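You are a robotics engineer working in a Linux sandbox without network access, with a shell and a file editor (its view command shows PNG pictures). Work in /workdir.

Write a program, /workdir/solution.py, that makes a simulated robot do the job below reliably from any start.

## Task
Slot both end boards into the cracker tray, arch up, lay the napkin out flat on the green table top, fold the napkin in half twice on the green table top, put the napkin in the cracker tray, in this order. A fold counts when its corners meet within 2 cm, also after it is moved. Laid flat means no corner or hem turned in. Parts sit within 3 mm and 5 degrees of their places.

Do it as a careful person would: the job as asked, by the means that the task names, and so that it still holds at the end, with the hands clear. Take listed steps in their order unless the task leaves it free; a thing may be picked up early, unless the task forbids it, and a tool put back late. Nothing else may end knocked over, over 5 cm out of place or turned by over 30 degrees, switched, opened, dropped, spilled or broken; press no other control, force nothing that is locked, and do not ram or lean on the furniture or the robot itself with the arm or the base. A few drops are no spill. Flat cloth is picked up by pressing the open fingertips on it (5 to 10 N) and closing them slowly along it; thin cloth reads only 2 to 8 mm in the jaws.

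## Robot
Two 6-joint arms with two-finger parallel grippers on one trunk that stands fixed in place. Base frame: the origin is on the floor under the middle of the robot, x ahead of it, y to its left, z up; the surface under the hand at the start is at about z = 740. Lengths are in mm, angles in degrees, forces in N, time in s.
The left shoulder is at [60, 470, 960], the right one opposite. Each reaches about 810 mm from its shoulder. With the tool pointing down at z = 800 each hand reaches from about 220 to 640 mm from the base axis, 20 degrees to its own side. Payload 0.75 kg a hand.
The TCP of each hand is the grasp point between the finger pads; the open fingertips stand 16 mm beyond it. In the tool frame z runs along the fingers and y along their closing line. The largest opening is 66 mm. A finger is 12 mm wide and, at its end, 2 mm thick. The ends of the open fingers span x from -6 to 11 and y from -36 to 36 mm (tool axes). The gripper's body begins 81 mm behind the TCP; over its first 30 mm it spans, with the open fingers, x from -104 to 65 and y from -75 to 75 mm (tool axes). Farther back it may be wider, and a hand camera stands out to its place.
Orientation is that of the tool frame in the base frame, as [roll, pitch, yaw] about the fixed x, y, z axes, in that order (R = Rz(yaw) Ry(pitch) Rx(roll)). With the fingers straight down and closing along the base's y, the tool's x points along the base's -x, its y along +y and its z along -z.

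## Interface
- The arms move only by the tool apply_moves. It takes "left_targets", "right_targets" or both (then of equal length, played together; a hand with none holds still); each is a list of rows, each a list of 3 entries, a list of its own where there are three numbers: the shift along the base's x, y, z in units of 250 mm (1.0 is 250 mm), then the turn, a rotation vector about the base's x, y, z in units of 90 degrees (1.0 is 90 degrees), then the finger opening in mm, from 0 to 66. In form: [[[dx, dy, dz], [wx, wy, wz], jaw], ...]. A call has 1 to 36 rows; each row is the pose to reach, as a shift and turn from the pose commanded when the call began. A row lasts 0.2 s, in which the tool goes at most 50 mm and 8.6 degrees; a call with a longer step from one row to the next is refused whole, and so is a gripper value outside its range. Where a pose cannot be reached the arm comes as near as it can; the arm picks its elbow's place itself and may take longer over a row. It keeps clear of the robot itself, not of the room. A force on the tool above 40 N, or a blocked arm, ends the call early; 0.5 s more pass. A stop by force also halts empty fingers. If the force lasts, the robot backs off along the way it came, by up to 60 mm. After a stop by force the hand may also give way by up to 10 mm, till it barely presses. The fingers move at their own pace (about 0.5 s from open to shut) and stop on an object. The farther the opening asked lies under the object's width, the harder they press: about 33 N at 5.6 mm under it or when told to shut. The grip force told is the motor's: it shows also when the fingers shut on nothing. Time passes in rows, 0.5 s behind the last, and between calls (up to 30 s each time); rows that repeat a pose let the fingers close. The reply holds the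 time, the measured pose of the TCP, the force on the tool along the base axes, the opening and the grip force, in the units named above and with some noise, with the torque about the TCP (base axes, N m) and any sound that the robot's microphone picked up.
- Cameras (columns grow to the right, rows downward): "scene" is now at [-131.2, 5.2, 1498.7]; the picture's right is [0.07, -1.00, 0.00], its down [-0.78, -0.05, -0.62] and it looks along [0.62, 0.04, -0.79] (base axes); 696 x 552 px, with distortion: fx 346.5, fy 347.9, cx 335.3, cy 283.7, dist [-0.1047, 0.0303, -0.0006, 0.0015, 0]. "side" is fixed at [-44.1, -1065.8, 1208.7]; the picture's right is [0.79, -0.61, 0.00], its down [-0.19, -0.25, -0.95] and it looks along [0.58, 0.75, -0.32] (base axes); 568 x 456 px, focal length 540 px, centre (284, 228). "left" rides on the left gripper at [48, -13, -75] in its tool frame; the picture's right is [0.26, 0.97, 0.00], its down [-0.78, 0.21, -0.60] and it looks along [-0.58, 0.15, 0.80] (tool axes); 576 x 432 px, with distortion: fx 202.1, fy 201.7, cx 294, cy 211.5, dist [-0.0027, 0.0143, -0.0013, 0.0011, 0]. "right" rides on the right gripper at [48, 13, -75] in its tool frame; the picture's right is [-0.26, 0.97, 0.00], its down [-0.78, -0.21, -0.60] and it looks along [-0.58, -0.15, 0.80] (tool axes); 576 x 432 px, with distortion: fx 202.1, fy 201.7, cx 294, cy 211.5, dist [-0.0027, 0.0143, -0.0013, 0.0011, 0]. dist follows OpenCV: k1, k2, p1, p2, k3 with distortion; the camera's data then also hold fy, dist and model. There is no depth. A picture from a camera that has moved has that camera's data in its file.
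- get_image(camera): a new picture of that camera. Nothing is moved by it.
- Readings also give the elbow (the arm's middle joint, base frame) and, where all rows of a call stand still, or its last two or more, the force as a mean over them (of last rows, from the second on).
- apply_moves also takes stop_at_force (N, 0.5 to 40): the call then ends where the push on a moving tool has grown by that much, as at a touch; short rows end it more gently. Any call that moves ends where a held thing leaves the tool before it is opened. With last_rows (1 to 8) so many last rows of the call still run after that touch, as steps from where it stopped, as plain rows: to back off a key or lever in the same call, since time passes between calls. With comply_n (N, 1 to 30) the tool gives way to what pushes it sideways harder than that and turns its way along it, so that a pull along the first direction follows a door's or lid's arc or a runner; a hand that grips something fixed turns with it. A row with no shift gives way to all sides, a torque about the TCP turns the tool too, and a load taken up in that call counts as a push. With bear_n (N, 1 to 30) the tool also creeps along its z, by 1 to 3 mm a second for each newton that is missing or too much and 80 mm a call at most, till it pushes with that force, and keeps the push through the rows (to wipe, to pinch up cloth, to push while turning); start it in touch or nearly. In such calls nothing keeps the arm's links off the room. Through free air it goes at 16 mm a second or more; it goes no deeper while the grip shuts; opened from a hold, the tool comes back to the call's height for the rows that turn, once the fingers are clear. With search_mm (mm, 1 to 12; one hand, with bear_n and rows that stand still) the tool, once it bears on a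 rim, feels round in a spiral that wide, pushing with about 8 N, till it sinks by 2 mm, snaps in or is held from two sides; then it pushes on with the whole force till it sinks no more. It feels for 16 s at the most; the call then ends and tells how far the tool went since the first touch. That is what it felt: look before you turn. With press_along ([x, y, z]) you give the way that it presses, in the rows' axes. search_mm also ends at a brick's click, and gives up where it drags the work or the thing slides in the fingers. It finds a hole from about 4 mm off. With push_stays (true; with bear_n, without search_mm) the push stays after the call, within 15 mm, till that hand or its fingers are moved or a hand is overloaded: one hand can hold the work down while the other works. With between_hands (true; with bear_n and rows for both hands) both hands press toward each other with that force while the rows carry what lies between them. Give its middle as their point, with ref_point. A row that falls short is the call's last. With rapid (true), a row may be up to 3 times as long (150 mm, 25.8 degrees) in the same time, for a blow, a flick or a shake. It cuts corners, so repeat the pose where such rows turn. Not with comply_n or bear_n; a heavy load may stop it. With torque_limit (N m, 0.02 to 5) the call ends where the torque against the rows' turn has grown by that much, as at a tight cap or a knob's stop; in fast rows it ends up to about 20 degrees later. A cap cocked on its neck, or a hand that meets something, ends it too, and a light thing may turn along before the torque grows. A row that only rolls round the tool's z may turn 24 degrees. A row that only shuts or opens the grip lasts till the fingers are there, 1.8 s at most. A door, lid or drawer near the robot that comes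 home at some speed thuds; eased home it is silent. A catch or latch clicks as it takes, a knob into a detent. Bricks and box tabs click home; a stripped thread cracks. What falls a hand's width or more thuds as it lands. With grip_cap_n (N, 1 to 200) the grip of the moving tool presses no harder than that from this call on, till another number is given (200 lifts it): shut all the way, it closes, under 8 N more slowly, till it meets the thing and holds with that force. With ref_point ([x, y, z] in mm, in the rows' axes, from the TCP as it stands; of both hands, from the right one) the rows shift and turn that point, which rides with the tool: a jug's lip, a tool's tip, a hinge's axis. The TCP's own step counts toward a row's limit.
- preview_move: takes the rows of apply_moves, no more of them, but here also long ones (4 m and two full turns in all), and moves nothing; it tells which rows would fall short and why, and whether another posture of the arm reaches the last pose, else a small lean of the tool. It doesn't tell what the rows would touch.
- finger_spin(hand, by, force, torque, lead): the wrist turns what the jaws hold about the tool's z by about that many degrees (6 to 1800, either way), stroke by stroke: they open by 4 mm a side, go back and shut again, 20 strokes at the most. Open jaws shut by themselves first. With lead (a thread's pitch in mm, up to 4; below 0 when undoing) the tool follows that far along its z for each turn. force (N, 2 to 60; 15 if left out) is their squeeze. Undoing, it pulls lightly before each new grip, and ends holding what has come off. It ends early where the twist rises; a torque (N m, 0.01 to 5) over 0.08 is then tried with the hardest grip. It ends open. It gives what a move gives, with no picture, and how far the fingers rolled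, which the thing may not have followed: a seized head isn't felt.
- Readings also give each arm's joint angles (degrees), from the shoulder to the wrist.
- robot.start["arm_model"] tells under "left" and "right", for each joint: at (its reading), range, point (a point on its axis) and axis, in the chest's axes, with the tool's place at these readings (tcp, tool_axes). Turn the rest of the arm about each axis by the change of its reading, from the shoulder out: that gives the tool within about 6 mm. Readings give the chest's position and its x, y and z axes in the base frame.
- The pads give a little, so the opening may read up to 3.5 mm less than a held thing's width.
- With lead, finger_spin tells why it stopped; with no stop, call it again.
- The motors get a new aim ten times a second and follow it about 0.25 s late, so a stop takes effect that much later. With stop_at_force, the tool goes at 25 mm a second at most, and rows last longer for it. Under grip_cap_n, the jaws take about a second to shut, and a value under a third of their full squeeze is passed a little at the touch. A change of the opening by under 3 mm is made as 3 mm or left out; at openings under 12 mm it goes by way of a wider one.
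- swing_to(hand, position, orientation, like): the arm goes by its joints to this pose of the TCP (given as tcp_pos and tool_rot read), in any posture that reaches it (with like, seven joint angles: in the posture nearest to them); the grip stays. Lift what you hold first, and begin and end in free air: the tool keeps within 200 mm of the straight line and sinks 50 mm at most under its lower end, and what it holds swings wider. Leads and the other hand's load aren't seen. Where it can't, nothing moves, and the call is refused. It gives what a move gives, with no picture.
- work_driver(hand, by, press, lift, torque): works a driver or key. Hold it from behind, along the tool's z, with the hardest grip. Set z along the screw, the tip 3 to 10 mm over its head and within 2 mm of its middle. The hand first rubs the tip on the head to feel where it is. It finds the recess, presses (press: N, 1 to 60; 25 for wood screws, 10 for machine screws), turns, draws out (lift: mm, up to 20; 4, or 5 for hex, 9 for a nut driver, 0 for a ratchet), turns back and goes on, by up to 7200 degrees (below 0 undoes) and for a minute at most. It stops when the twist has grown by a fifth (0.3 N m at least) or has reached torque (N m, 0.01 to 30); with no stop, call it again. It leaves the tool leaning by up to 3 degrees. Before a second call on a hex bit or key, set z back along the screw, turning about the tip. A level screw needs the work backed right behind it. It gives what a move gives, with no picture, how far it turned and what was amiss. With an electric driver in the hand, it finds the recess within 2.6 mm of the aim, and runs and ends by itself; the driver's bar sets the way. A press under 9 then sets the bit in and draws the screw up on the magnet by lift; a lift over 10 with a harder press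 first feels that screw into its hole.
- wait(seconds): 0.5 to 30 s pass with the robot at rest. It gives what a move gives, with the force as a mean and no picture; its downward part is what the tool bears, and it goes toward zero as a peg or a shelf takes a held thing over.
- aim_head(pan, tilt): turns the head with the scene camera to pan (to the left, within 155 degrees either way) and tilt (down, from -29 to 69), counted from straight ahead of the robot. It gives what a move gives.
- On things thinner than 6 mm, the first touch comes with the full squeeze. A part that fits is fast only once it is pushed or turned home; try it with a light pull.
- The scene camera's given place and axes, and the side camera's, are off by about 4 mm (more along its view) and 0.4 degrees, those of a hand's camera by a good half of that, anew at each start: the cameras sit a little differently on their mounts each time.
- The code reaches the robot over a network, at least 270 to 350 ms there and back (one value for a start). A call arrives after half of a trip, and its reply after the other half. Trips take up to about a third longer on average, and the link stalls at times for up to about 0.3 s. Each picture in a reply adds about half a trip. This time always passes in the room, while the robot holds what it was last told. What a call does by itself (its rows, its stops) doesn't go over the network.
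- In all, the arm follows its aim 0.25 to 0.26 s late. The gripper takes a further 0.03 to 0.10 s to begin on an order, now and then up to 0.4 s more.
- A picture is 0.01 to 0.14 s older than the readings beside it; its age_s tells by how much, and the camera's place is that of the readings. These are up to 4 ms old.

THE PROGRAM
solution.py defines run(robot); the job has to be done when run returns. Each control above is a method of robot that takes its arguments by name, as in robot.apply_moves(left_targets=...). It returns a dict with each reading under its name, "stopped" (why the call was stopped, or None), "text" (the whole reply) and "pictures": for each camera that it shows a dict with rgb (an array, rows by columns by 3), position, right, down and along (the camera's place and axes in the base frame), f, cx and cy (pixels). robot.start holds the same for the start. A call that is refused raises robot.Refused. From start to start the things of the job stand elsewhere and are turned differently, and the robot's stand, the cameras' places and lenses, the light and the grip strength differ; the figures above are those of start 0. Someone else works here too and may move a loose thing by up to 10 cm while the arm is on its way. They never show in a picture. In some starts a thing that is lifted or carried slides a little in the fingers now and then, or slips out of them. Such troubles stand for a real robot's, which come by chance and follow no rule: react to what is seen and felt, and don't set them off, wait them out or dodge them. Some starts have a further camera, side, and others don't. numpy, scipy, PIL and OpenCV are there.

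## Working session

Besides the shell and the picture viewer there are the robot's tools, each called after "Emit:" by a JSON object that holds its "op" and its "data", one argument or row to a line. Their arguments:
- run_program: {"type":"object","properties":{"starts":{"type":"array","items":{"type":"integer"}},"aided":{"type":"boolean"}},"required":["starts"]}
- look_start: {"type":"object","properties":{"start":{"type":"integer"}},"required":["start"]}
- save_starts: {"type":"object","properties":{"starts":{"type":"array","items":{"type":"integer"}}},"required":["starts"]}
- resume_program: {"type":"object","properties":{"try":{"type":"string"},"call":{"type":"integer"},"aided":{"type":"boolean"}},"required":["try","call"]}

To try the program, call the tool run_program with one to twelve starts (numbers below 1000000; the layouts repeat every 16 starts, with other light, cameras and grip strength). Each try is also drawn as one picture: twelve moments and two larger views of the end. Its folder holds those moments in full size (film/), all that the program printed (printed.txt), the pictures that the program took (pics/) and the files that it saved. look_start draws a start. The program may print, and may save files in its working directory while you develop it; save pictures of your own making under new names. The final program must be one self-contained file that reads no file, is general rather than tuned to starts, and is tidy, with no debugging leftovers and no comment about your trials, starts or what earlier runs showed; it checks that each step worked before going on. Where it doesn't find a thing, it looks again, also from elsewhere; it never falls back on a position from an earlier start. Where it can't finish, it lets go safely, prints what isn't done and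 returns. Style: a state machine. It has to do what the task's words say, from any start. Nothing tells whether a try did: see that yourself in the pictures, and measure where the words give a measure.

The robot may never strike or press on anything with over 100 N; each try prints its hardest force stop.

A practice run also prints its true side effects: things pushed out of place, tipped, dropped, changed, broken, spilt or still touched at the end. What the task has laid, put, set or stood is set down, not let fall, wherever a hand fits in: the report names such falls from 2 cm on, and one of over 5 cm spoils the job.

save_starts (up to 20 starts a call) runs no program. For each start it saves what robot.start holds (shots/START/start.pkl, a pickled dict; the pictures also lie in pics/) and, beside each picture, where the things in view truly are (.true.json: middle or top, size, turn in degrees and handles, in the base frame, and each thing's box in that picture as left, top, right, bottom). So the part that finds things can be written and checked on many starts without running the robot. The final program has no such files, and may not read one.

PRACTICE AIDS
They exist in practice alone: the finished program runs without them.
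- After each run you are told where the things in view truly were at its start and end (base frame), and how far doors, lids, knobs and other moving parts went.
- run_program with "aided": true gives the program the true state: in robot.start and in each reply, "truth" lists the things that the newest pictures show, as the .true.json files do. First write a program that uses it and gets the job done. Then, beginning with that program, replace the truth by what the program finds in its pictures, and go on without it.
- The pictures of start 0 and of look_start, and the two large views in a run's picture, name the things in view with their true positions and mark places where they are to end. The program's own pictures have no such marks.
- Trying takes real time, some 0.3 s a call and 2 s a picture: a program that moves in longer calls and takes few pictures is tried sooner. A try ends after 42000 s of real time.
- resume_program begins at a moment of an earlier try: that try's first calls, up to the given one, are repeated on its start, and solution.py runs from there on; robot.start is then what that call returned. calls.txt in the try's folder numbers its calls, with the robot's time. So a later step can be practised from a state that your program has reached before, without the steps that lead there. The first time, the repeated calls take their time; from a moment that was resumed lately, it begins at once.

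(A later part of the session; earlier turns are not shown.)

View /workdir/v/a.png

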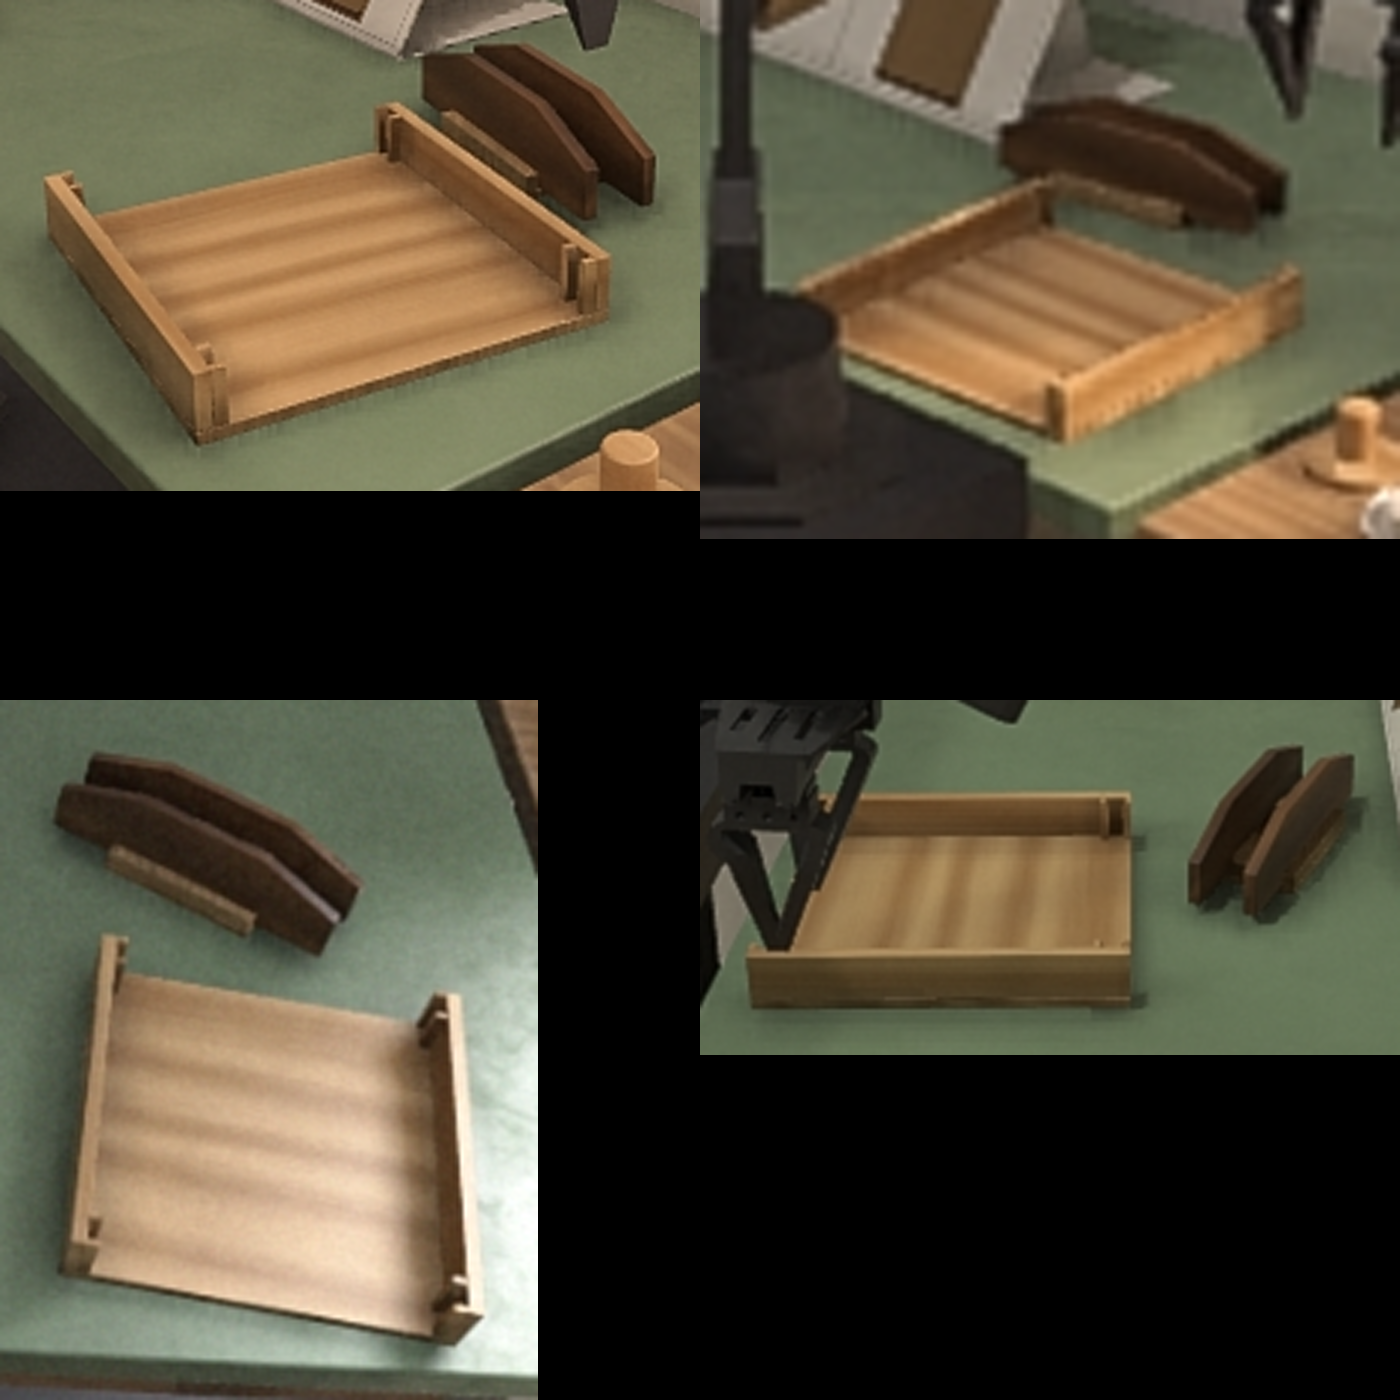

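View /workdir/v/b.png

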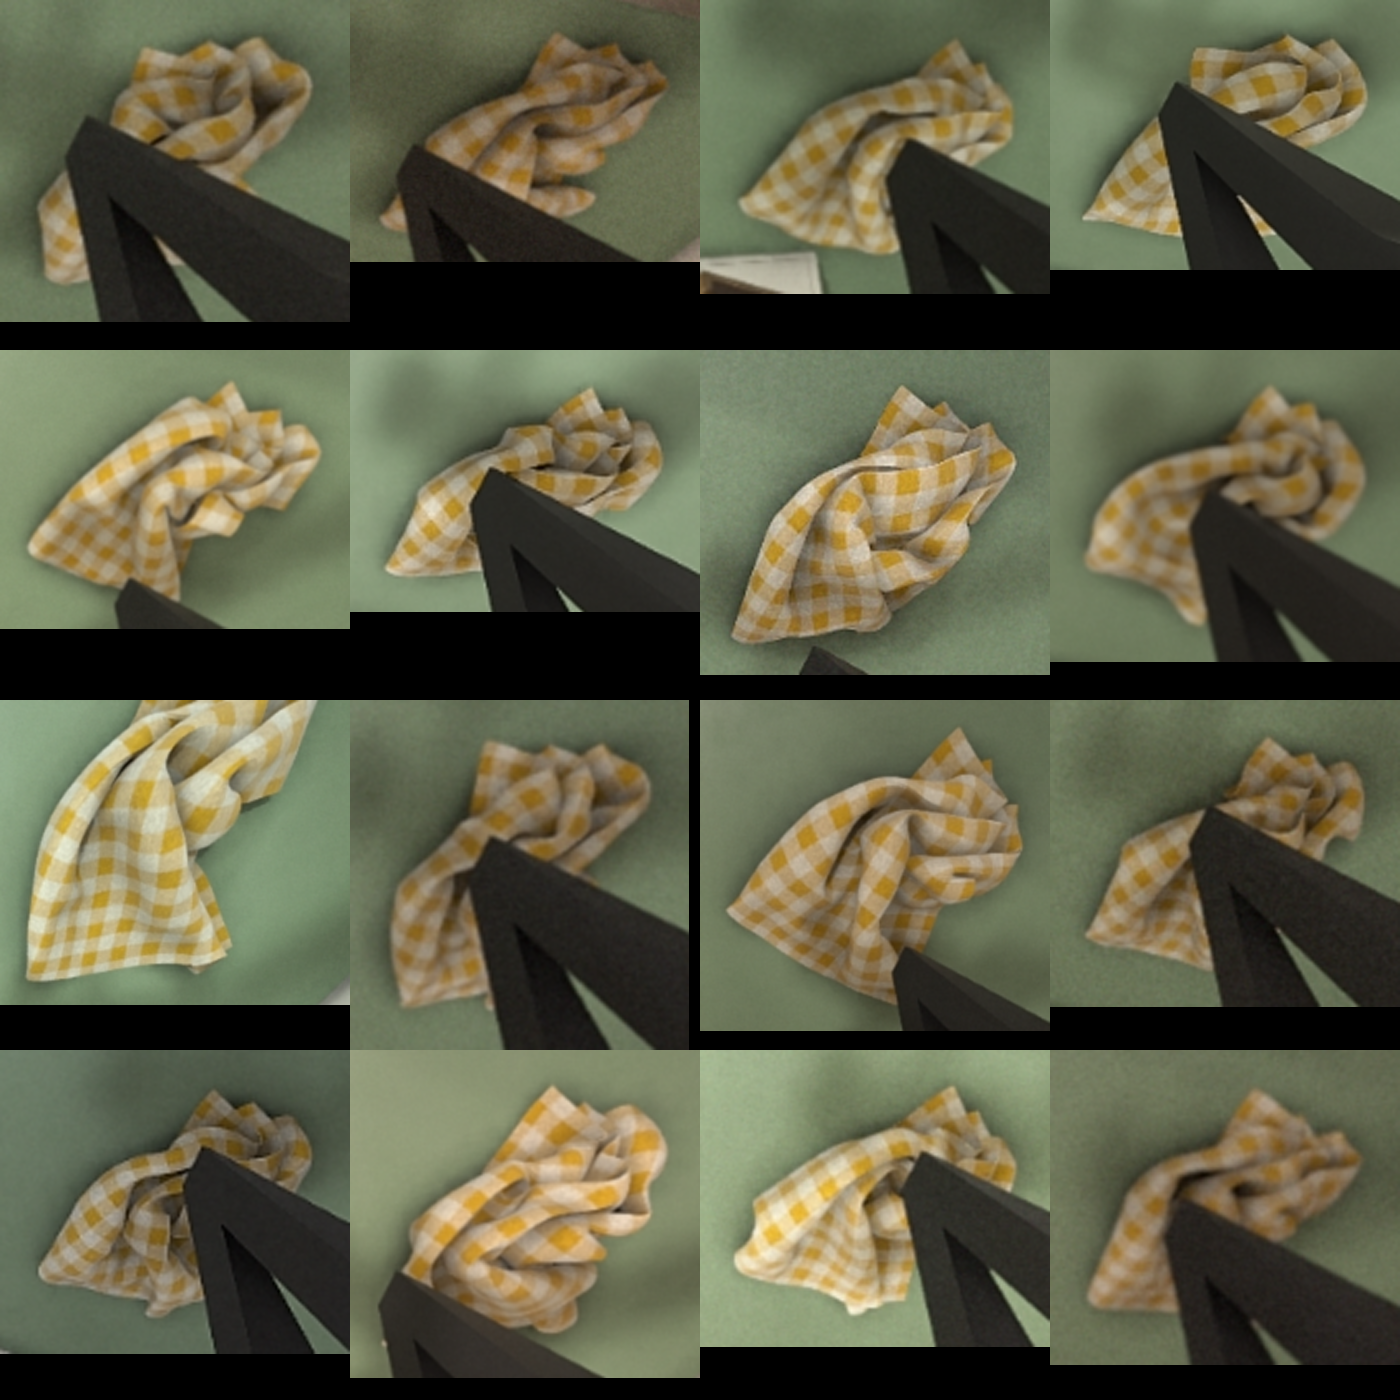

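```bash
cd /workdir; cat > solution.py <<'EOF'
import numpy as np, pickle, os, time
from scipy.spatial.transform import Rotation as Rot
LOG=[]
def R_of(r): return Rot.from_euler('xyz',r,degrees=True)
def run(robot):
    print(os.getcwd(), [m for m in dir(robot) if not m.startswith('_')])
    s=robot.start
    print(s['truth'])
    cmd={h:[np.array(s[h+'_tcp_pos'],float),R_of(s[h+'_tool_rot']),66] for h in('left','right')}
    def log(tag,r):
        LOG.append((tag,r)); 
        print(tag,round(time.time()-t0,1),r['time'],r['stopped'],list(r.get('pictures',{})))
    def go(h,p,R,jaw=66,**k):
        p0,R0,_=cmd[h]; p=np.array(p,float)
        rv=(R*R0.inv()).as_rotvec(degrees=True)
        n=int(max(np.linalg.norm(p-p0)/35,np.linalg.norm(rv)/7))+1
        rows=[[list((p-p0)*i/n/250),list(rv*i/n/90),jaw] for i in list(range(1,n+1))+[n,n]]
        r=robot.apply_moves(**{h+'_targets':rows},**k)
        cmd[h]=[p,R,jaw]
        log('go',r)
        print('   ',h,p,'err',np.round(np.array(r[h+'_tcp_pos'])-p,1),np.round((R_of(r[h+'_tool_rot'])*R.inv()).as_rotvec(degrees=True),1),r[h+'_force'],r[h+'_joint angles'])
        return r
    t0=time.time()
    down=lambda yaw:Rot.from_euler('z',yaw,degrees=True)*R_of([180,0,180])
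    r=go('left',[330,376,1000],down(0)); print(r['text'])
    r=robot.get_image(camera='scene'); log('img',r); print(r['text'])
    r=robot.get_image(camera='left'); log('img',r)
    r=go('right',[418,-500,1000],down(0))
    r=go('right',[418,-350,950],down(0)); log('img',robot.get_image(camera='right'))
    r=go('right',[500,-250,850],down(0)); log('img',robot.get_image(camera='right'))
    r=go('right',[510,-250,810],down(0)); log('img',robot.get_image(camera='right'))
    r=go('right',[520,-470,820],down(0)); log('img',robot.get_image(camera='right'))
    r=go('right',[520,-470,880],down(0))
    r=go('right',[590,-330,850],down(80)); log('img',robot.get_image(camera='right'))
    r=go('right',[590,-400,830],down(80)); log('img',robot.get_image(camera='right'))
    r=go('right',[500,-400,900],down(80))
    print(robot.preview_move(right_targets=[[[0.6,0.4,-0.2],[0,0,0],66]])['text'])
    r=robot.aim_head(pan=-25,tilt=50); log('head',r); print(r['text'])
    # napkin
    r=go('left',[480,376,900],down(0)); log('img',robot.get_image(camera='left'))
    r=go('left',[510,376,800],down(0),30); log('img',robot.get_image(camera='left'))
    r=go('left',[510,376,745],down(0),30,stop_at_force=6); print(r['text'])
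    r=robot.apply_moves(left_targets=[[[0,0,0],[0,0,0],30]]*2+[[[0,0,0],[0,0,0],j] for j in (25,20,15,10,5,0,0,0)],bear_n=7); log('pinch',r); print(r['text'])
    r=robot.aim_head(pan=20,tilt=45); log('head',r)
    r=robot.apply_moves(left_targets=[[[0,-0.02*i,0.1*i],[0,0,0],0] for i in range(1,19)]); log('lift',r); print(r['text'])
    for c in('scene','side','left'): log('img',robot.get_image(camera=c))
    pickle.dump(LOG,open('log.pkl','wb'))
EOF
```

```text
(no output)
```

Emit:
{"op": "run_program", "data": {
  "starts": [0],
  "aided": true
}}

```text
start 0: the program crashed; ended at 4 s after 2 calls; force stops 0; side effects: none; picture: runs/002_start0/film.png
truly, at the start (base frame, mm): cracker tray middle [418.0, -350.0, 761.0], turned -8.0 degrees; end board middle [612.0, -293.0, 775.0], turned -100.0 degrees; end board middle [655.0, -301.0, 775.0], turned -100.0 degrees; napkin middle [425.0, 376.0, 759.0], its own corners [[376.0, 390.0, 740.0], [350.0, 308.0, 741.0], [526.0, 376.0, 741.0], [437.0, 501.0, 741.0]], 28% lying open; green table top top [595.0, 40.0, 740.0], turned -90.0 degrees; cracker tray top [418.0, -350.0, 748.0], turned -8.0 degrees; pineapple pulp bundle middle [365.0, -740.0, 763.0], turned -90.0 degrees; small saucer middle [365.0, -740.0, 748.0], turned -90.0 degrees; juice glass middle [345.0, -855.0, 765.0], turned -90.0 degrees; wooden piston middle [400.0, -635.0, 763.0], turned -90.0 degrees; perforated sleeve middle [535.0, -665.0, 775.0], turned -90.0 degrees; juice pan middle [519.0, -815.0, 753.0], turned -90.0 degrees; press frame middle [472.0, -1040.0, 858.0], turned -90.0 degrees
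truly, at the end (base frame, mm): cracker tray middle [418.0, -350.0, 761.0], turned -8.0 degrees; end board middle [612.0, -293.0, 775.0], turned -100.0 degrees; end board middle [655.0, -301.0, 775.0], turned -100.0 degrees; napkin middle [425.0, 376.0, 759.0], its own corners [[376.0, 390.0, 740.0], [350.0, 308.0, 741.0], [526.0, 376.0, 741.0], [437.0, 501.0, 741.0]], 28% lying open; green table top top [595.0, 40.0, 740.0], turned -90.0 degrees; cracker tray top [418.0, -350.0, 748.0], turned -8.0 degrees; pineapple pulp bundle middle [365.0, -740.0, 763.0], turned -90.0 degrees; small saucer middle [365.0, -740.0, 748.0], turned -90.0 degrees; juice glass middle [345.0, -855.0, 765.0], turned -90.0 degrees; wooden piston middle [400.0, -635.0, 763.0], turned -90.0 degrees; perforated sleeve middle [535.0, -665.0, 775.0], turned -90.0 degrees; juice pan middle [519.0, -815.0, 753.0], turned -90.0 degrees; press frame middle [472.0, -1040.0, 858.0], turned -90.0 degrees
t': 0, 'foot_top_z': [745.0, 781.0]}, {'name': 'small saucer', 'centre': [365.0, -740.0, 748.0], 'size': [110.0, 110.0, 16.0], 'yaw': -90.0, 'tilt': 0, 'foot_top_z': [740.0, 756.0]}, {'name': 'juice glass', 'centre': [345.0, -855.0, 765.0], 'size': [54.0, 53.0, 50.0], 'yaw': -90.0, 'tilt': 0, 'foot_top_z': [740.0, 790.0]}, {'name': 'wooden piston', 'centre': [400.0, -635.0, 763.0], 'size': [71.0, 71.0, 46.0], 'yaw': -90.0, 'tilt': 0, 'foot_top_z': [740.0, 786.0]}, {'name': 'perforated sleeve', 'centre': [535.0, -665.0, 775.0], 'size': [80.0, 80.0, 70.0], 'yaw': -90.0, 'tilt': 0, 'foot_top_z': [740.0, 810.0]}, {'name': 'juice pan', 'centre': [519.0, -815.0, 753.0], 'size': [130.0, 162.0, 26.0], 'yaw': -90.0, 'tilt': 0, 'foot_top_z': [740.0, 766.0]}, {'name': 'press frame', 'centre': [472.0, -1040.0, 858.0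], 'size': [222.0, 208.0, 236.0], 'yaw': -90.0, 'tilt': 0, 'foot_top_z': [740.0, 976.0]}]
go 4.6 2.8 None []
    left [ 330.  376. 1000.] err [-0.8 -1.4  5.2] [-0.8  0.1  0.1] [4.0, -1.6, 0.9] [19.0, -12.9, 0.0, 114.6, 0.8, 78.2, 18.9]
time: 2.8
left_tcp_pos: [329.2, 374.6, 1005.2]
left_tool_rot: [-179.2, -0.1, -179.9]
left_force: [4.0, -1.6, 0.9]
left_mean force: [4.14, -2.03, 1.15]
left_ft_torque: [0.03, 0.06, 0.09]
left_finger_gap: 65.9
left_grasp_force: 0.1
left_joint angles: [19.0, -12.9, 0.0, 114.6, 0.8, 78.2, 18.9]
left_elbow: [52.0, 473.1, 1266.0]
right_tcp_pos: [312.4, -730.9, 1033.6]
right_tool_rot: [179.0, -1.1, 179.8]
right_force: [1.2, -1.9, 0.0]
right_mean force: [1.22, -1.31, 0.73]
right_ft_torque: [0.05, 0.08, -0.05]
right_finger_gap: 65.9
right_grasp_force: 0.0
right_joint angles: [-45.9, 1.9, 0.0, 92.8, -0.1, 86.8, -45.7]
right_elbow: [107.9, -519.9, 1258.0]
left joints allow a turn about the tool's z of: [190.0, -150.0]
chest position: [-0.1, -0.2, 960.1]
chest axes: [[1.0, 0.0, 0.0], [0.0, 1.0, 0.0], [0.0, 0.0, 1.0]]
head pan, tilt: [3.9, 51.9]
Traceback (most recent call last):
  File "solution.py", line 26, in run
    r=robot.get_image(camera='scene'); log('img',r); print(r['text'])
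                                       ~~~^^^^^^^^^
  File "solution.py", line 12, in log
    print(tag,round(time.time()-t0,1),r['time'],r['stopped'],list(r.get('pictures',{})))
                                      ~^^^^^^^^
KeyError: 'time'
```

```bash
cd /workdir; sed -i "s/r\['time'\],r\['stopped'\]/r.get('time'),r.get('stopped')/; s/print(s\['truth'\])//" solution.py; ls -R runs/002_start0 | head -40; head -c 600 runs/002_start0/printed.txt
```

```text
runs/002_start0:
calls.txt
film
film.png
pics
printed.txt
solution.py

runs/002_start0/film:
00_0s.png
01_0s.png
02_0s.png
03_3s.png
04_3s.png
05_3s.png
06_3s.png
07_3s.png
08_3s.png
09_4s.png
10_4s.png
11_4s.png

runs/002_start0/pics:
000_left.json
000_left.png
000_right.json
000_right.png
000_scene.json
000_scene.png
000_side.json
000_side.png
002_scene.json
002_scene.png
/workdir/runs/002_start0 ['Refused', 'start']
[{'name': 'cracker tray', 'centre': [418.0, -350.0, 761.0], 'size': [250.0, 256.0, 42.0], 'yaw': -8.0, 'tilt': 0, 'foot_top_z': [740.0, 782.0]}, {'name': 'end board', 'centre': [612.0, -293.0, 775.0], 'size': [228.0, 10.0, 58.0], 'yaw': -100.0, 'tilt': 0, 'foot_top_z': [746.0, 804.0]}, {'name': 'end board', 'centre': [655.0, -301.0, 775.0], 'size': [228.0, 10.0, 58.0], 'yaw': -100.0, 'tilt': 0, 'foot_top_z': [746.0, 804.0]}, {'name': 'napkin', 'centre': [425.0, 376.0, 759.0], 'corners': [[569.0, 356.0, 748.0], [437.0, 501.0, 741.0], [322.0, 396.0, 
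```

Emit:
{"op": "run_program", "data": {
  "starts": [0],
  "aided": true
}}

```text
start 0: the program ran to its end; ended at 57 s after 31 calls; force stops 0; side effects: party napkin is still touched; picture: runs/003_start0/film.png
truly, at the start (base frame, mm): cracker tray middle [418.0, -350.0, 761.0], turned -8.0 degrees; end board middle [612.0, -293.0, 775.0], turned -100.0 degrees; end board middle [655.0, -301.0, 775.0], turned -100.0 degrees; napkin middle [425.0, 376.0, 759.0], its own corners [[376.0, 390.0, 740.0], [350.0, 308.0, 741.0], [526.0, 376.0, 741.0], [437.0, 501.0, 741.0]], 28% lying open; green table top top [595.0, 40.0, 740.0], turned -90.0 degrees; cracker tray top [418.0, -350.0, 748.0], turned -8.0 degrees; pineapple pulp bundle middle [365.0, -740.0, 763.0], turned -90.0 degrees; small saucer middle [365.0, -740.0, 748.0], turned -90.0 degrees; juice glass middle [345.0, -855.0, 765.0], turned -90.0 degrees; wooden piston middle [400.0, -635.0, 763.0], turned -90.0 degrees; perforated sleeve middle [535.0, -665.0, 775.0], turned -90.0 degrees; juice pan middle [519.0, -815.0, 753.0], turned -90.0 degrees; press frame middle [472.0, -1040.0, 858.0], turned -90.0 degrees
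truly, at the end (base frame, mm): cracker tray middle [430.0, -400.0, 761.0], turned -8.0 degrees; end board middle [612.0, -293.0, 775.0], turned -100.0 degrees; end board middle [655.0, -301.0, 775.0], turned -100.0 degrees; napkin middle [488.0, 304.0, 985.0], its own corners [[424.0, 329.0, 813.0], [493.0, 295.0, 835.0], [553.0, 335.0, 1041.0], [494.0, 370.0, 929.0]], 13% lying open; green table top top [595.0, 40.0, 740.0], turned -90.0 degrees; cracker tray top [430.0, -400.0, 748.0], turned -8.0 degrees; board rack middle [634.0, -297.0, 749.0], turned -100.0 degrees; wooden piston middle [400.0, -635.0, 763.0], turned -90.0 degrees; perforated sleeve middle [535.0, -665.0, 775.0], turned -90.0 degrees; pineapple pulp bundle middle [365.0, -740.0, 763.0], turned -90.0 degrees; small saucer middle [365.0, -740.0, 748.0], turned -90.0 degrees; leaflet middle [762.0, 117.0, 873.0], turned -90.0 degrees; juice pan middle [519.0, -815.0, 753.0], turned -90.0 degrees
ht_force: [1.7, 0.2, 0.8]
right_ft_torque: [-0.07, 0.05, -0.03]
right_finger_gap: 65.9
right_grasp_force: 0.1
right_joint angles: [8.4, 22.5, 0.0, 90.5, 0.7, 67.8, -71.7]
right_elbow: [227.8, -445.0, 1213.9]
left joints allow a turn about the tool's z of: [180.0, -160.0]
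chest position: [-0.1, -0.2, 960.1]
chest axes: [[1.0, 0.0, 0.0], [0.0, 1.0, 0.0], [0.0, 0.0, 1.0]]
head pan, tilt: [-25.1, 50.0]
stopped in row 3 (left hand): the force on the tool changed by as much as was asked; the commanded pose now lies on the row's line, as far along as the tool got
pinch 248.9 48.6 None []
time: 48.6
left_tcp_pos: [510.5, 373.2, 757.5]
left_tool_rot: [-178.8, 0.8, -179.7]
left_force: [-2.4, 0.0, 8.7]
left_mean force: [-2.48, 0.54, 8.48]
left_ft_torque: [-0.01, 0.03, -0.01]
left_finger_gap: 2.1
left_grasp_force: 8.1
left_joint angles: [11.7, 38.6, 0.0, 93.3, 1.3, 47.1, 11.0]
left_elbow: [288.9, 422.9, 1157.1]
right_tcp_pos: [498.2, -403.1, 897.1]
right_tool_rot: [179.1, 0.4, -100.2]
right_force: [0.3, 0.6, 0.7]
right_mean force: [0.77, 0.41, 0.11]
right_ft_torque: [-0.05, 0.07, -0.02]
right_finger_gap: 65.9
right_grasp_force: 0.1
right_joint angles: [8.4, 22.5, 0.0, 90.6, 0.7, 67.7, -71.7]
right_elbow: [227.8, -445.0, 1213.9]
left joints allow a turn about the tool's z of: [180.0, -160.0]
chest position: [-0.2, -0.3, 960.1]
chest axes: [[1.0, 0.0, 0.0002], [0.0, 1.0, 0.0001], [-0.0002, -0.0001, 1.0]]
head pan, tilt: [-25.1, 50.0]
head 265.5 50.5 None []
lift 294.1 54.6 None []
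time: 54.6
left_tcp_pos: [510.8, 299.3, 1126.7]
left_tool_rot: [-179.3, -0.2, -179.7]
left_force: [-2.2, 1.2, -1.2]
left_ft_torque: [-0.01, -0.04, -0.05]
left_finger_gap: 2.1
left_grasp_force: 7.8
left_joint angles: [20.4, 40.4, 0.0, 13.6, 0.9, 126.0, 21.2]
left_elbow: [285.2, 386.1, 1150.0]
left hand out of reach, approached as far as the arm can: row 16 (row 16: joint 5 at its end (1 is at the shoulder); short by 23.0 mm and 0.0 degrees)
right_tcp_pos: [498.1, -403.3, 897.1]
right_tool_rot: [179.1, 0.4, -100.2]
right_force: [0.5, 1.1, 0.0]
right_ft_torque: [-0.01, 0.0, 0.0]
right_finger_gap: 65.9
right_grasp_force: 0.2
right_joint angles: [8.4, 22.5, 0.0, 90.6, 0.7, 67.7, -71.8]
right_elbow: [227.8, -445.0, 1213.9]
left joints allow a turn about the tool's z of: [190.0, -150.0]
chest position: [-0.1, -0.2, 960.1]
chest axes: [[1.0, 0.0, 0.0], [0.0, 1.0, 0.0], [0.0, 0.0, 1.0]]
head pan, tilt: [20.1, 45.0]
img 298.6 None None ['scene']
img 304.7 None None ['side']
img 309.6 None None ['left']
```

```bash
cd /workdir; grep -E "^(go|img|head|pinch|lift|    )" runs/003_start0/printed.txt; grep -n -A6 -i "preview\|row " runs/003_start0/printed.txt | head -40; ls runs/003_start0 runs/003_start0/pics; cat runs/003_start0/calls.txt | head -40
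```

```text
go 6.8 2.8 None []
    left [ 330.  376. 1000.] err [-0.8 -1.4  5.2] [-0.8  0.1  0.1] [4.0, -1.6, 0.9] [19.0, -12.9, 0.0, 114.6, 0.8, 78.2, 18.9]
head pan, tilt: [3.9, 51.9]
img 9.3 None None ['scene']
img 11.9 None None ['left']
go 19.3 6.9 None []
    right [ 418. -500. 1000.] err [-2.3 -3.4  0.9] [-0.6  0.6  0.1] [-4.8, -0.4, -2.6] [-5.0, 1.0, 0.0, 100.2, -0.7, 79.4, -5.0]
go 25.0 9.2 None []
    right [ 418. -350.  950.] err [-3.3 -3.4  3.2] [-1.   0.1  0.3] [-2.0, -1.1, 0.6] [18.7, 6.2, 0.0, 103.1, -0.9, 71.2, 18.7]
img 28.1 None None ['right']
go 34.3 12.1 None []
    right [ 500. -250.  850.] err [-6.  -4.8 -0.5] [-1.3  0.6  0.2] [-5.5, -3.3, 0.0] [26.8, 33.8, 0.0, 81.2, -1.0, 66.1, 27.0]
img 36.3 None None ['right']
go 41.3 14.3 None []
    right [ 510. -250.  810.] err [-6.9 -0.9  0.6] [-1.4  0.7  0.1] [-6.6, -2.8, 0.5] [26.7, 39.2, 0.0, 79.6, -1.0, 62.4, 27.0]
img 44.3 None None ['right']
go 51.2 17.6 None []
    right [ 520. -470.  820.] err [-4.  -0.9 -8.8] [-0.9  1.2 -0.1] [4.8, -0.3, -2.6] [0.3, 32.8, 0.0, 91.6, -1.0, 56.9, 0.9]
img 53.3 None None ['right']
go 58.3 20.0 None []
    right [ 520. -470.  880.] err [ -9.1  -0.8 -12.7] [-0.9  1.9  0. ] [0.2, 0.2, -2.3] [0.3, 26.9, 0.0, 89.5, -1.0, 65.6, 0.6]
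go 68.8 23.7 None []
    right [ 590. -330.  850.] err [-4.7 -3.1 -4.6] [ 0.2  0.3 -0.7] [-8.3, -2.6, 0.8] [14.5, 45.4, 0.0, 60.7, 0.2, 74.2, -64.9]
img 71.1 None None ['right']
go 76.7 26.2 None []
    right [ 590. -400.  830.] err [ -4.6  -2.1 -10.5] [ 0.3  1.4 -0.4] [8.9, 1.8, -3.0] [7.2, 45.3, 0.0, 66.2, 0.5, 69.9, -72.7]
img 79.6 None None ['right']
go 85.4 28.9 None []
    right [ 500. -400.  900.] err [-0.3 -4.3 -3.2] [ 0.4  0.7 -0.2] [7.0, 0.5, -1.1] [8.3, 22.7, 0.0, 90.3, 0.5, 67.7, -71.8]
head 91.7 31.1 None []
head pan, tilt: [-25.1, 50.0]
go 98.2 33.6 None []
    left [480. 376. 900.] err [-5.8 -3.2  3.3] [-0.8  0.4  0.1] [-4.8, 1.2, -0.8] [12.8, 18.6, 0.0, 95.5, 1.0, 66.2, 12.4]
img 101.0 None None ['left']
go 106.5 36.0 None []
    left [510. 376. 800.] err [-8.7 -2.4  3.1] [-0.5  0.7  0.1] [-6.2, 0.9, 1.4] [12.0, 32.7, 0.0, 93.6, 0.8, 54.4, 11.6]
img 108.6 None None ['left']
go 134.4 39.9 stopped in row 3 (left hand): the force on the tool changed by as much as was asked; the commanded pose now lies on the row's line, as far along as the tool got []
    left [510. 376. 745.] err [-4.3 -1.8 12.7] [-0.9  0.3  0.1] [0.7, -0.2, 0.6] [11.7, 38.4, 0.0, 93.5, 1.3, 48.2, 10.9]
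head pan, tilt: [-25.1, 50.0]
pinch 248.9 48.6 None []
head pan, tilt: [-25.1, 50.0]
head 265.5 50.5 None []
lift 294.1 54.6 None []
head pan, tilt: [20.1, 45.0]
img 298.6 None None ['scene']
img 304.7 None None ['side']
img 309.6 None None ['left']
54:right hand would fall short: row 1 (row 1: joint 2 at its end (1 is at the shoulder); short by 15.0 mm and 0.0 degrees; no clear posture reaches the last pose from here; it does with the tool turned by [-5.0, -30.0, 0.0] degrees about the base axes)
55-head 91.7 31.1 None []
56-time: 31.1
57-left_tcp_pos: [327.5, 375.8, 1004.8]
58-left_tool_rot: [-179.2, -0.1, -179.8]
59-left_force: [1.9, -1.0, -0.7]
60-left_ft_torque: [0.02, 0.02, 0.06]
--
82:go 134.4 39.9 stopped in row 3 (left hand): the force on the tool changed by as much as was asked; the commanded pose now lies on the row's line, as far along as the tool got []
83-    left [510. 376. 745.] err [-4.3 -1.8 12.7] [-0.9  0.3  0.1] [0.7, -0.2, 0.6] [11.7, 38.4, 0.0, 93.5, 1.3, 48.2, 10.9]
84-time: 39.9
85-left_tcp_pos: [505.7, 374.2, 757.7]
86-left_tool_rot: [-179.1, -0.3, -179.9]
87-left_force: [0.7, -0.2, 0.6]
88-left_ft_torque: [0.02, 0.09, -0.05]
--
105:stopped in row 3 (left hand): the force on the tool changed by as much as was asked; the commanded pose now lies on the row's line, as far along as the tool got
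106-pinch 248.9 48.6 None []
107-time: 48.6
108-left_tcp_pos: [510.5, 373.2, 757.5]
109-left_tool_rot: [-178.8, 0.8, -179.7]
110-left_force: [-2.4, 0.0, 8.7]
111-left_mean force: [-2.48, 0.54, 8.48]
--
141:left hand out of reach, approached as far as the arm can: row 16 (row 16: joint 5 at its end (1 is at the shoulder); short by 23.0 mm and 0.0 degrees)
142-right_tcp_pos: [498.1, -403.3, 897.1]
143-right_tool_rot: [179.1, 0.4, -100.2]
144-right_force: [0.5, 1.1, 0.0]
145-right_ft_torque: [-0.01, 0.0, 0.0]
146-right_finger_gap: 65.9
147-right_grasp_force: 0.2
runs/003_start0:
calls.txt
film
film.png
log.pkl
pics
printed.txt
solution.py

runs/003_start0/pics:
000_left.json
000_left.png
000_right.json
000_right.png
000_scene.json
000_scene.png
000_side.json
000_side.png
002_scene.json
002_scene.png
003_left.json
003_left.png
007_right.json
007_right.png
009_right.json
009_right.png
012_right.json
012_right.png
014_right.json
014_right.png
018_right.json
018_right.png
021_right.json
021_right.png
027_left.json
027_left.png
029_left.json
029_left.png
037_scene.json
037_scene.png
038_side.json
038_side.png
039_left.json
039_left.png
1 2.8 s apply_moves
2 3.1 s get_image
3 3.8 s get_image
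4 6.9 s apply_moves
5 9.2 s apply_moves
6 9.6 s get_image
7 12.1 s apply_moves
8 12.4 s get_image
9 14.3 s apply_moves
10 14.7 s get_image
11 17.6 s apply_moves
12 18.0 s get_image
13 20.0 s apply_moves
14 23.7 s apply_moves
15 24.1 s get_image
16 26.2 s apply_moves
17 26.6 s get_image
18 28.9 s apply_moves
19 29.3 s preview_move
20 31.1 s aim_head
21 33.6 s apply_moves
22 33.9 s get_image
23 36.0 s apply_moves
24 36.5 s get_image
25 39.9 s apply_moves
26 48.6 s apply_moves
27 50.5 s aim_head
28 54.6 s apply_moves
29 55.0 s get_image
30 55.6 s get_image
31 56.2 s get_image
```

View /workdir/runs/003_start0/film.png

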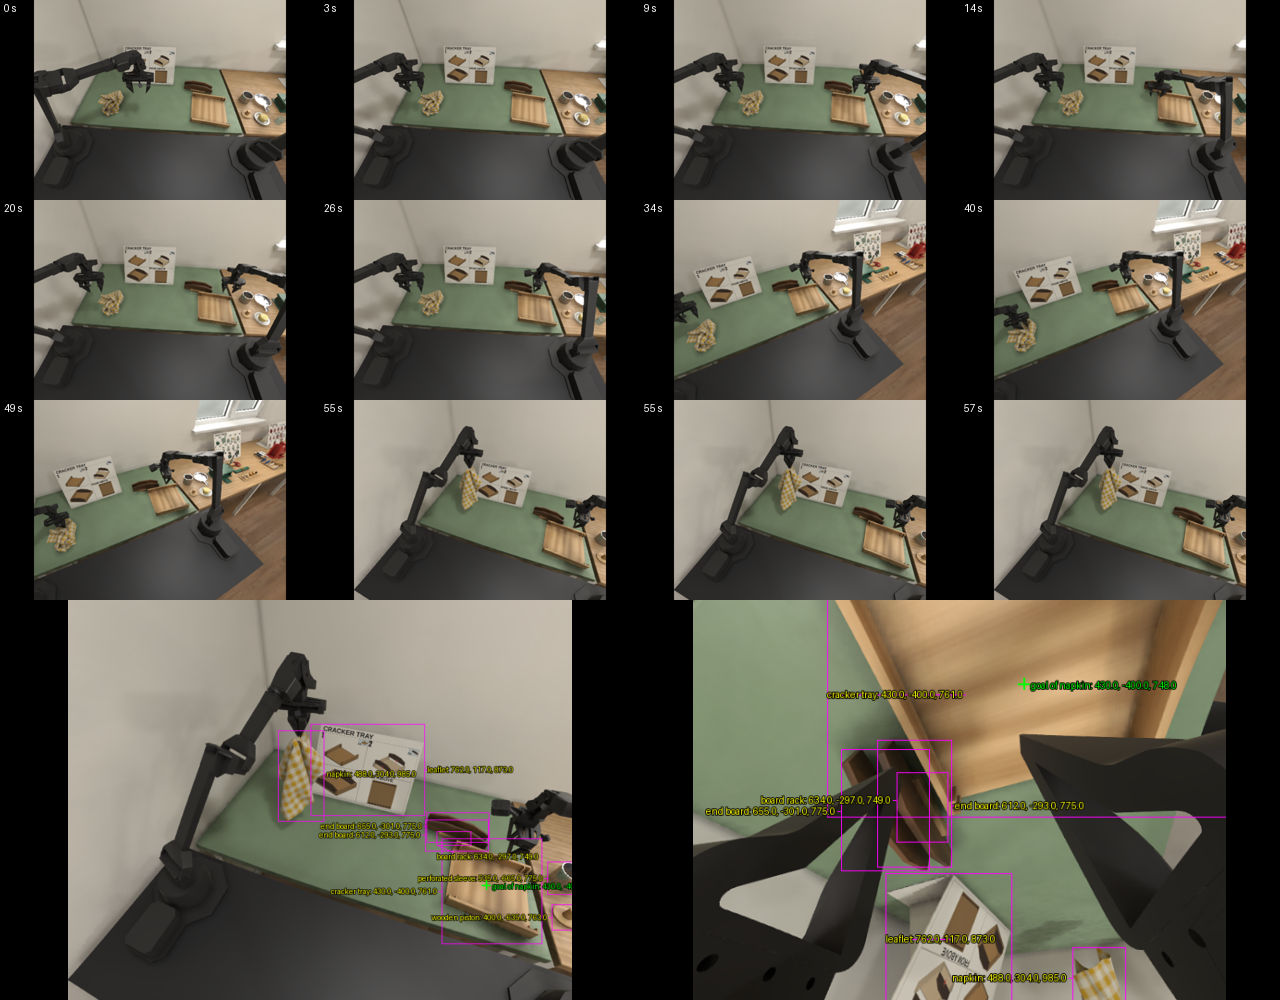

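```bash
cd /workdir; python3 -c "
import pickle,cv2,numpy as np
L=pickle.load(open('runs/003_start0/log.pkl','rb'))
for tag,r in L:
    t=[x for x in r.get('truth',[]) if x['name']=='cracker tray' and 'centre' in x]
    print(tag,r.get('time'),list(r.keys())[:6] if tag=='img' else '',[x['centre'] for x in t])
print([x for x in L[-3][1]['truth'] if x['name'] in('napkin','leaflet','board rack')])
print([x for x in L[-8][1].get('truth',[]) if x['name'] in('napkin','leaflet','board rack')])
P='runs/003_start0/pics/'
ims=[cv2.imread(P+f) for f in ['007_right.png','009_right.png','012_right.png','014_right.png','018_right.png','021_right.png']]
cv2.imwrite('v/a.png',np.vstack([np.hstack(ims[:3]),np.hstack(ims[3:])]))
"
```

```text
go 2.8  [[418.0, -350.0, 761.0]]
img None ['stopped', 'text', 'taken', 'truth', 'pictures'] [[418.0, -350.0, 761.0]]
img None ['stopped', 'text', 'taken', 'truth', 'pictures'] [[418.0, -350.0, 761.0]]
go 6.9  [[418.0, -350.0, 761.0]]
go 9.2  [[418.0, -350.0, 761.0]]
img None ['stopped', 'text', 'taken', 'truth', 'pictures'] [[418.0, -350.0, 761.0]]
go 12.1  [[418.0, -350.0, 761.0]]
img None ['stopped', 'text', 'taken', 'truth', 'pictures'] [[418.0, -350.0, 761.0]]
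go 14.3  [[430.0, -400.0, 761.0]]
img None ['stopped', 'text', 'taken', 'truth', 'pictures'] [[430.0, -400.0, 761.0]]
go 17.6  [[430.0, -400.0, 761.0]]
img None ['stopped', 'text', 'taken', 'truth', 'pictures'] [[430.0, -400.0, 761.0]]
go 20.0  [[430.0, -400.0, 761.0]]
go 23.7  [[430.0, -400.0, 761.0]]
img None ['stopped', 'text', 'taken', 'truth', 'pictures'] [[430.0, -400.0, 761.0]]
go 26.2  [[430.0, -400.0, 761.0]]
img None ['stopped', 'text', 'taken', 'truth', 'pictures'] [[430.0, -400.0, 761.0]]
go 28.9  [[430.0, -400.0, 761.0]]
head 31.1  [[430.0, -400.0, 761.0]]
go 33.6  [[430.0, -400.0, 761.0]]
img None ['stopped', 'text', 'taken', 'truth', 'pictures'] [[430.0, -400.0, 761.0]]
go 36.0  [[430.0, -400.0, 761.0]]
img None ['stopped', 'text', 'taken', 'truth', 'pictures'] [[430.0, -400.0, 761.0]]
go 39.9  [[430.0, -400.0, 761.0]]
pinch 48.6  [[430.0, -400.0, 761.0]]
head 50.5  [[430.0, -400.0, 761.0]]
lift 54.6  [[430.0, -400.0, 761.0]]
img None ['stopped', 'text', 'taken', 'truth', 'pictures'] [[430.0, -400.0, 761.0]]
img None ['stopped', 'text', 'taken', 'truth', 'pictures'] [[430.0, -400.0, 761.0]]
img None ['stopped', 'text', 'taken', 'truth', 'pictures'] [[430.0, -400.0, 761.0]]
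[{'name': 'napkin', 'centre': [487.0, 305.0, 985.0], 'corners': [[565.0, 324.0, 1105.0], [491.0, 380.0, 979.0], [398.0, 313.0, 836.0], [522.0, 224.0, 1017.0]], 'top_z': 1125.0, 'own_corners': [[418.0, 329.0, 814.0], [490.0, 298.0, 835.0], [552.0, 335.0, 1041.0], [490.0, 373.0, 930.0]], 'lies_open': 0.14}, {'name': 'board rack', 'centre': [634.0, -297.0, 749.0], 'size': [120.0, 76.0, 18.0], 'yaw': -100.0, 'tilt': 0, 'foot_top_z': [740.0, 758.0]}, {'name': 'leaflet', 'centre': [762.0, 117.0, 873.0], 'size': [420.0, 193.0, 265.0], 'yaw': -90.0, 'tilt': 0, 'foot_top_z': [740.0, 1005.0]}]
[{'name': 'napkin', 'centre': [425.0, 376.0, 759.0], 'corners': [[569.0, 356.0, 748.0], [437.0, 501.0, 741.0], [322.0, 396.0, 768.0], [350.0, 308.0, 741.0]], 'top_z': 803.0, 'own_corners': [[376.0, 390.0, 740.0], [350.0, 308.0, 741.0], [526.0, 376.0, 741.0], [437.0, 501.0, 741.0]], 'lies_open': 0.28}, {'name': 'board rack', 'centre': [634.0, -297.0, 749.0], 'size': [120.0, 76.0, 18.0], 'yaw': -100.0, 'tilt': 0, 'foot_top_z': [740.0, 758.0]}, {'name': 'leaflet', 'centre': [762.0, 117.0, 873.0], 'size': [420.0, 193.0, 265.0], 'yaw': -90.0, 'tilt': 0, 'foot_top_z': [740.0, 1005.0]}]
```

View /workdir/v/a.png

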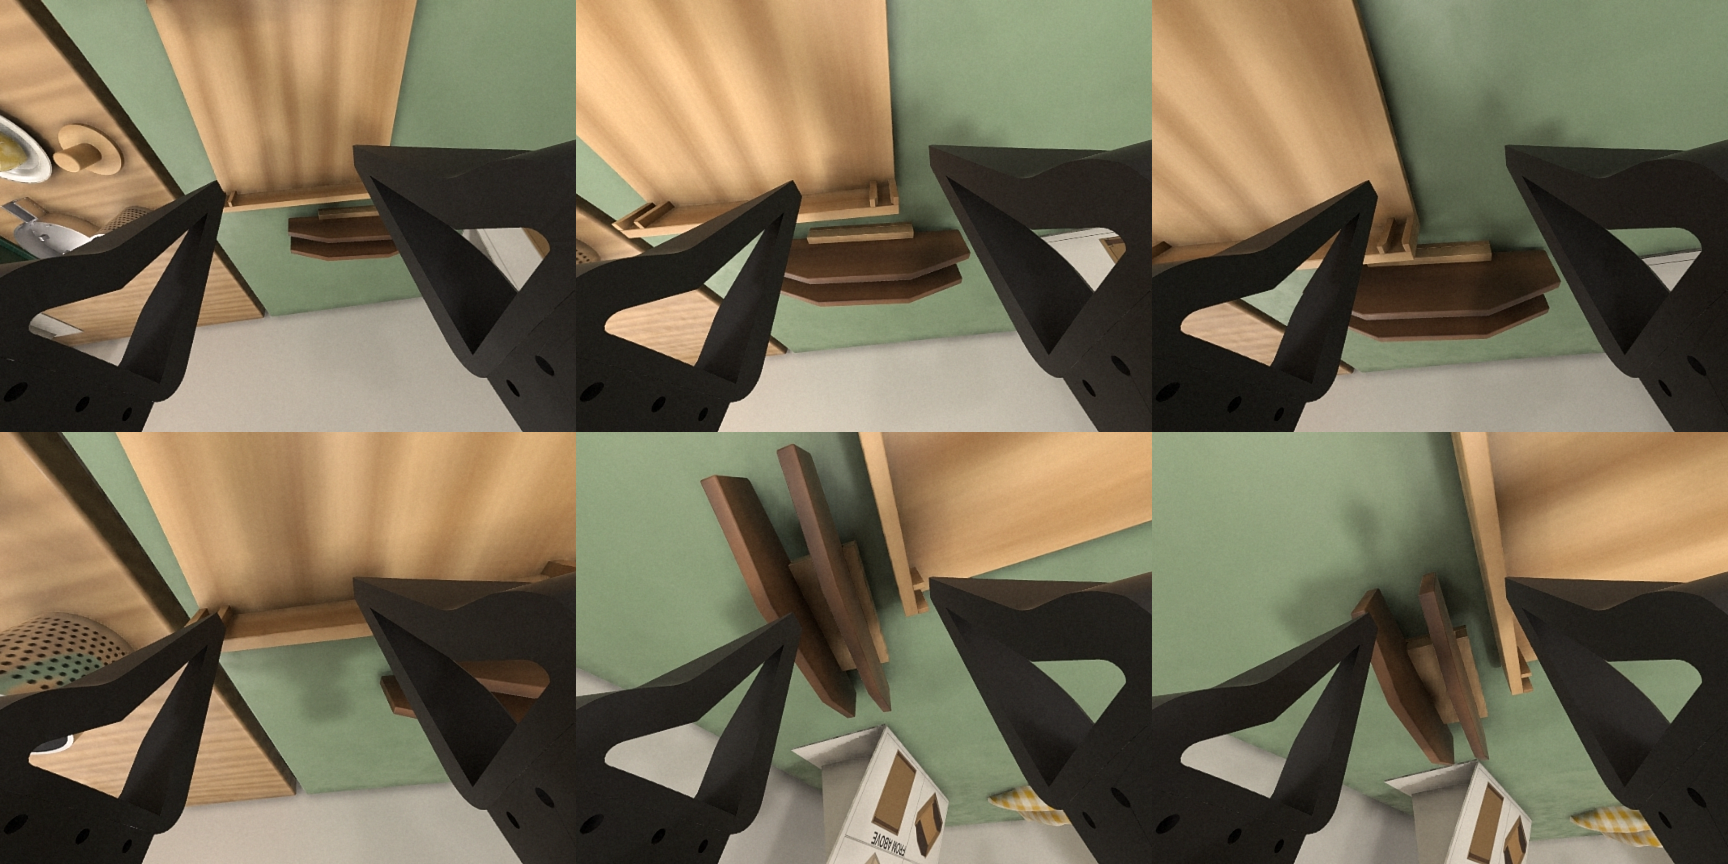

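```bash
cd /workdir; python3 -c "
import pickle,cv2,numpy as np
P='runs/003_start0/pics/'
def c(f,x,y,w=70):
    im=cv2.imread(P+f)[y-w//2:y+w//2,x-w//2:x+w//2]; return cv2.resize(im,(490,490),interpolation=cv2.INTER_CUBIC)
a=[c('009_right.png',305,197),c('012_right.png',248,238),c('009_right.png',70,215),c('018_right.png',340,160),c('021_right.png',365,235),c('014_right.png',215,185)]
cv2.imwrite('v/a.png',np.vstack([np.hstack(a[:3]),np.hstack(a[3:])]))
ims=[cv2.imread(P+f) for f in ['027_left.png','029_left.png','039_left.png']]
s=cv2.imread(P+'037_scene.png')[60:420,180:400]; s=cv2.resize(s,None,fx=1.8,fy=1.8,interpolation=cv2.INTER_CUBIC)
o=np.zeros((864,1152+0,3),np.uint8); o[:432,:576]=ims[0]; o[:432,576:]=ims[1]; o[432:,:576]=ims[2]; s=s[:432]; o[432:432+s.shape[0],576:576+s.shape[1]]=s
cv2.imwrite('v/b.png',o)
"
```

```text
(no output)
```

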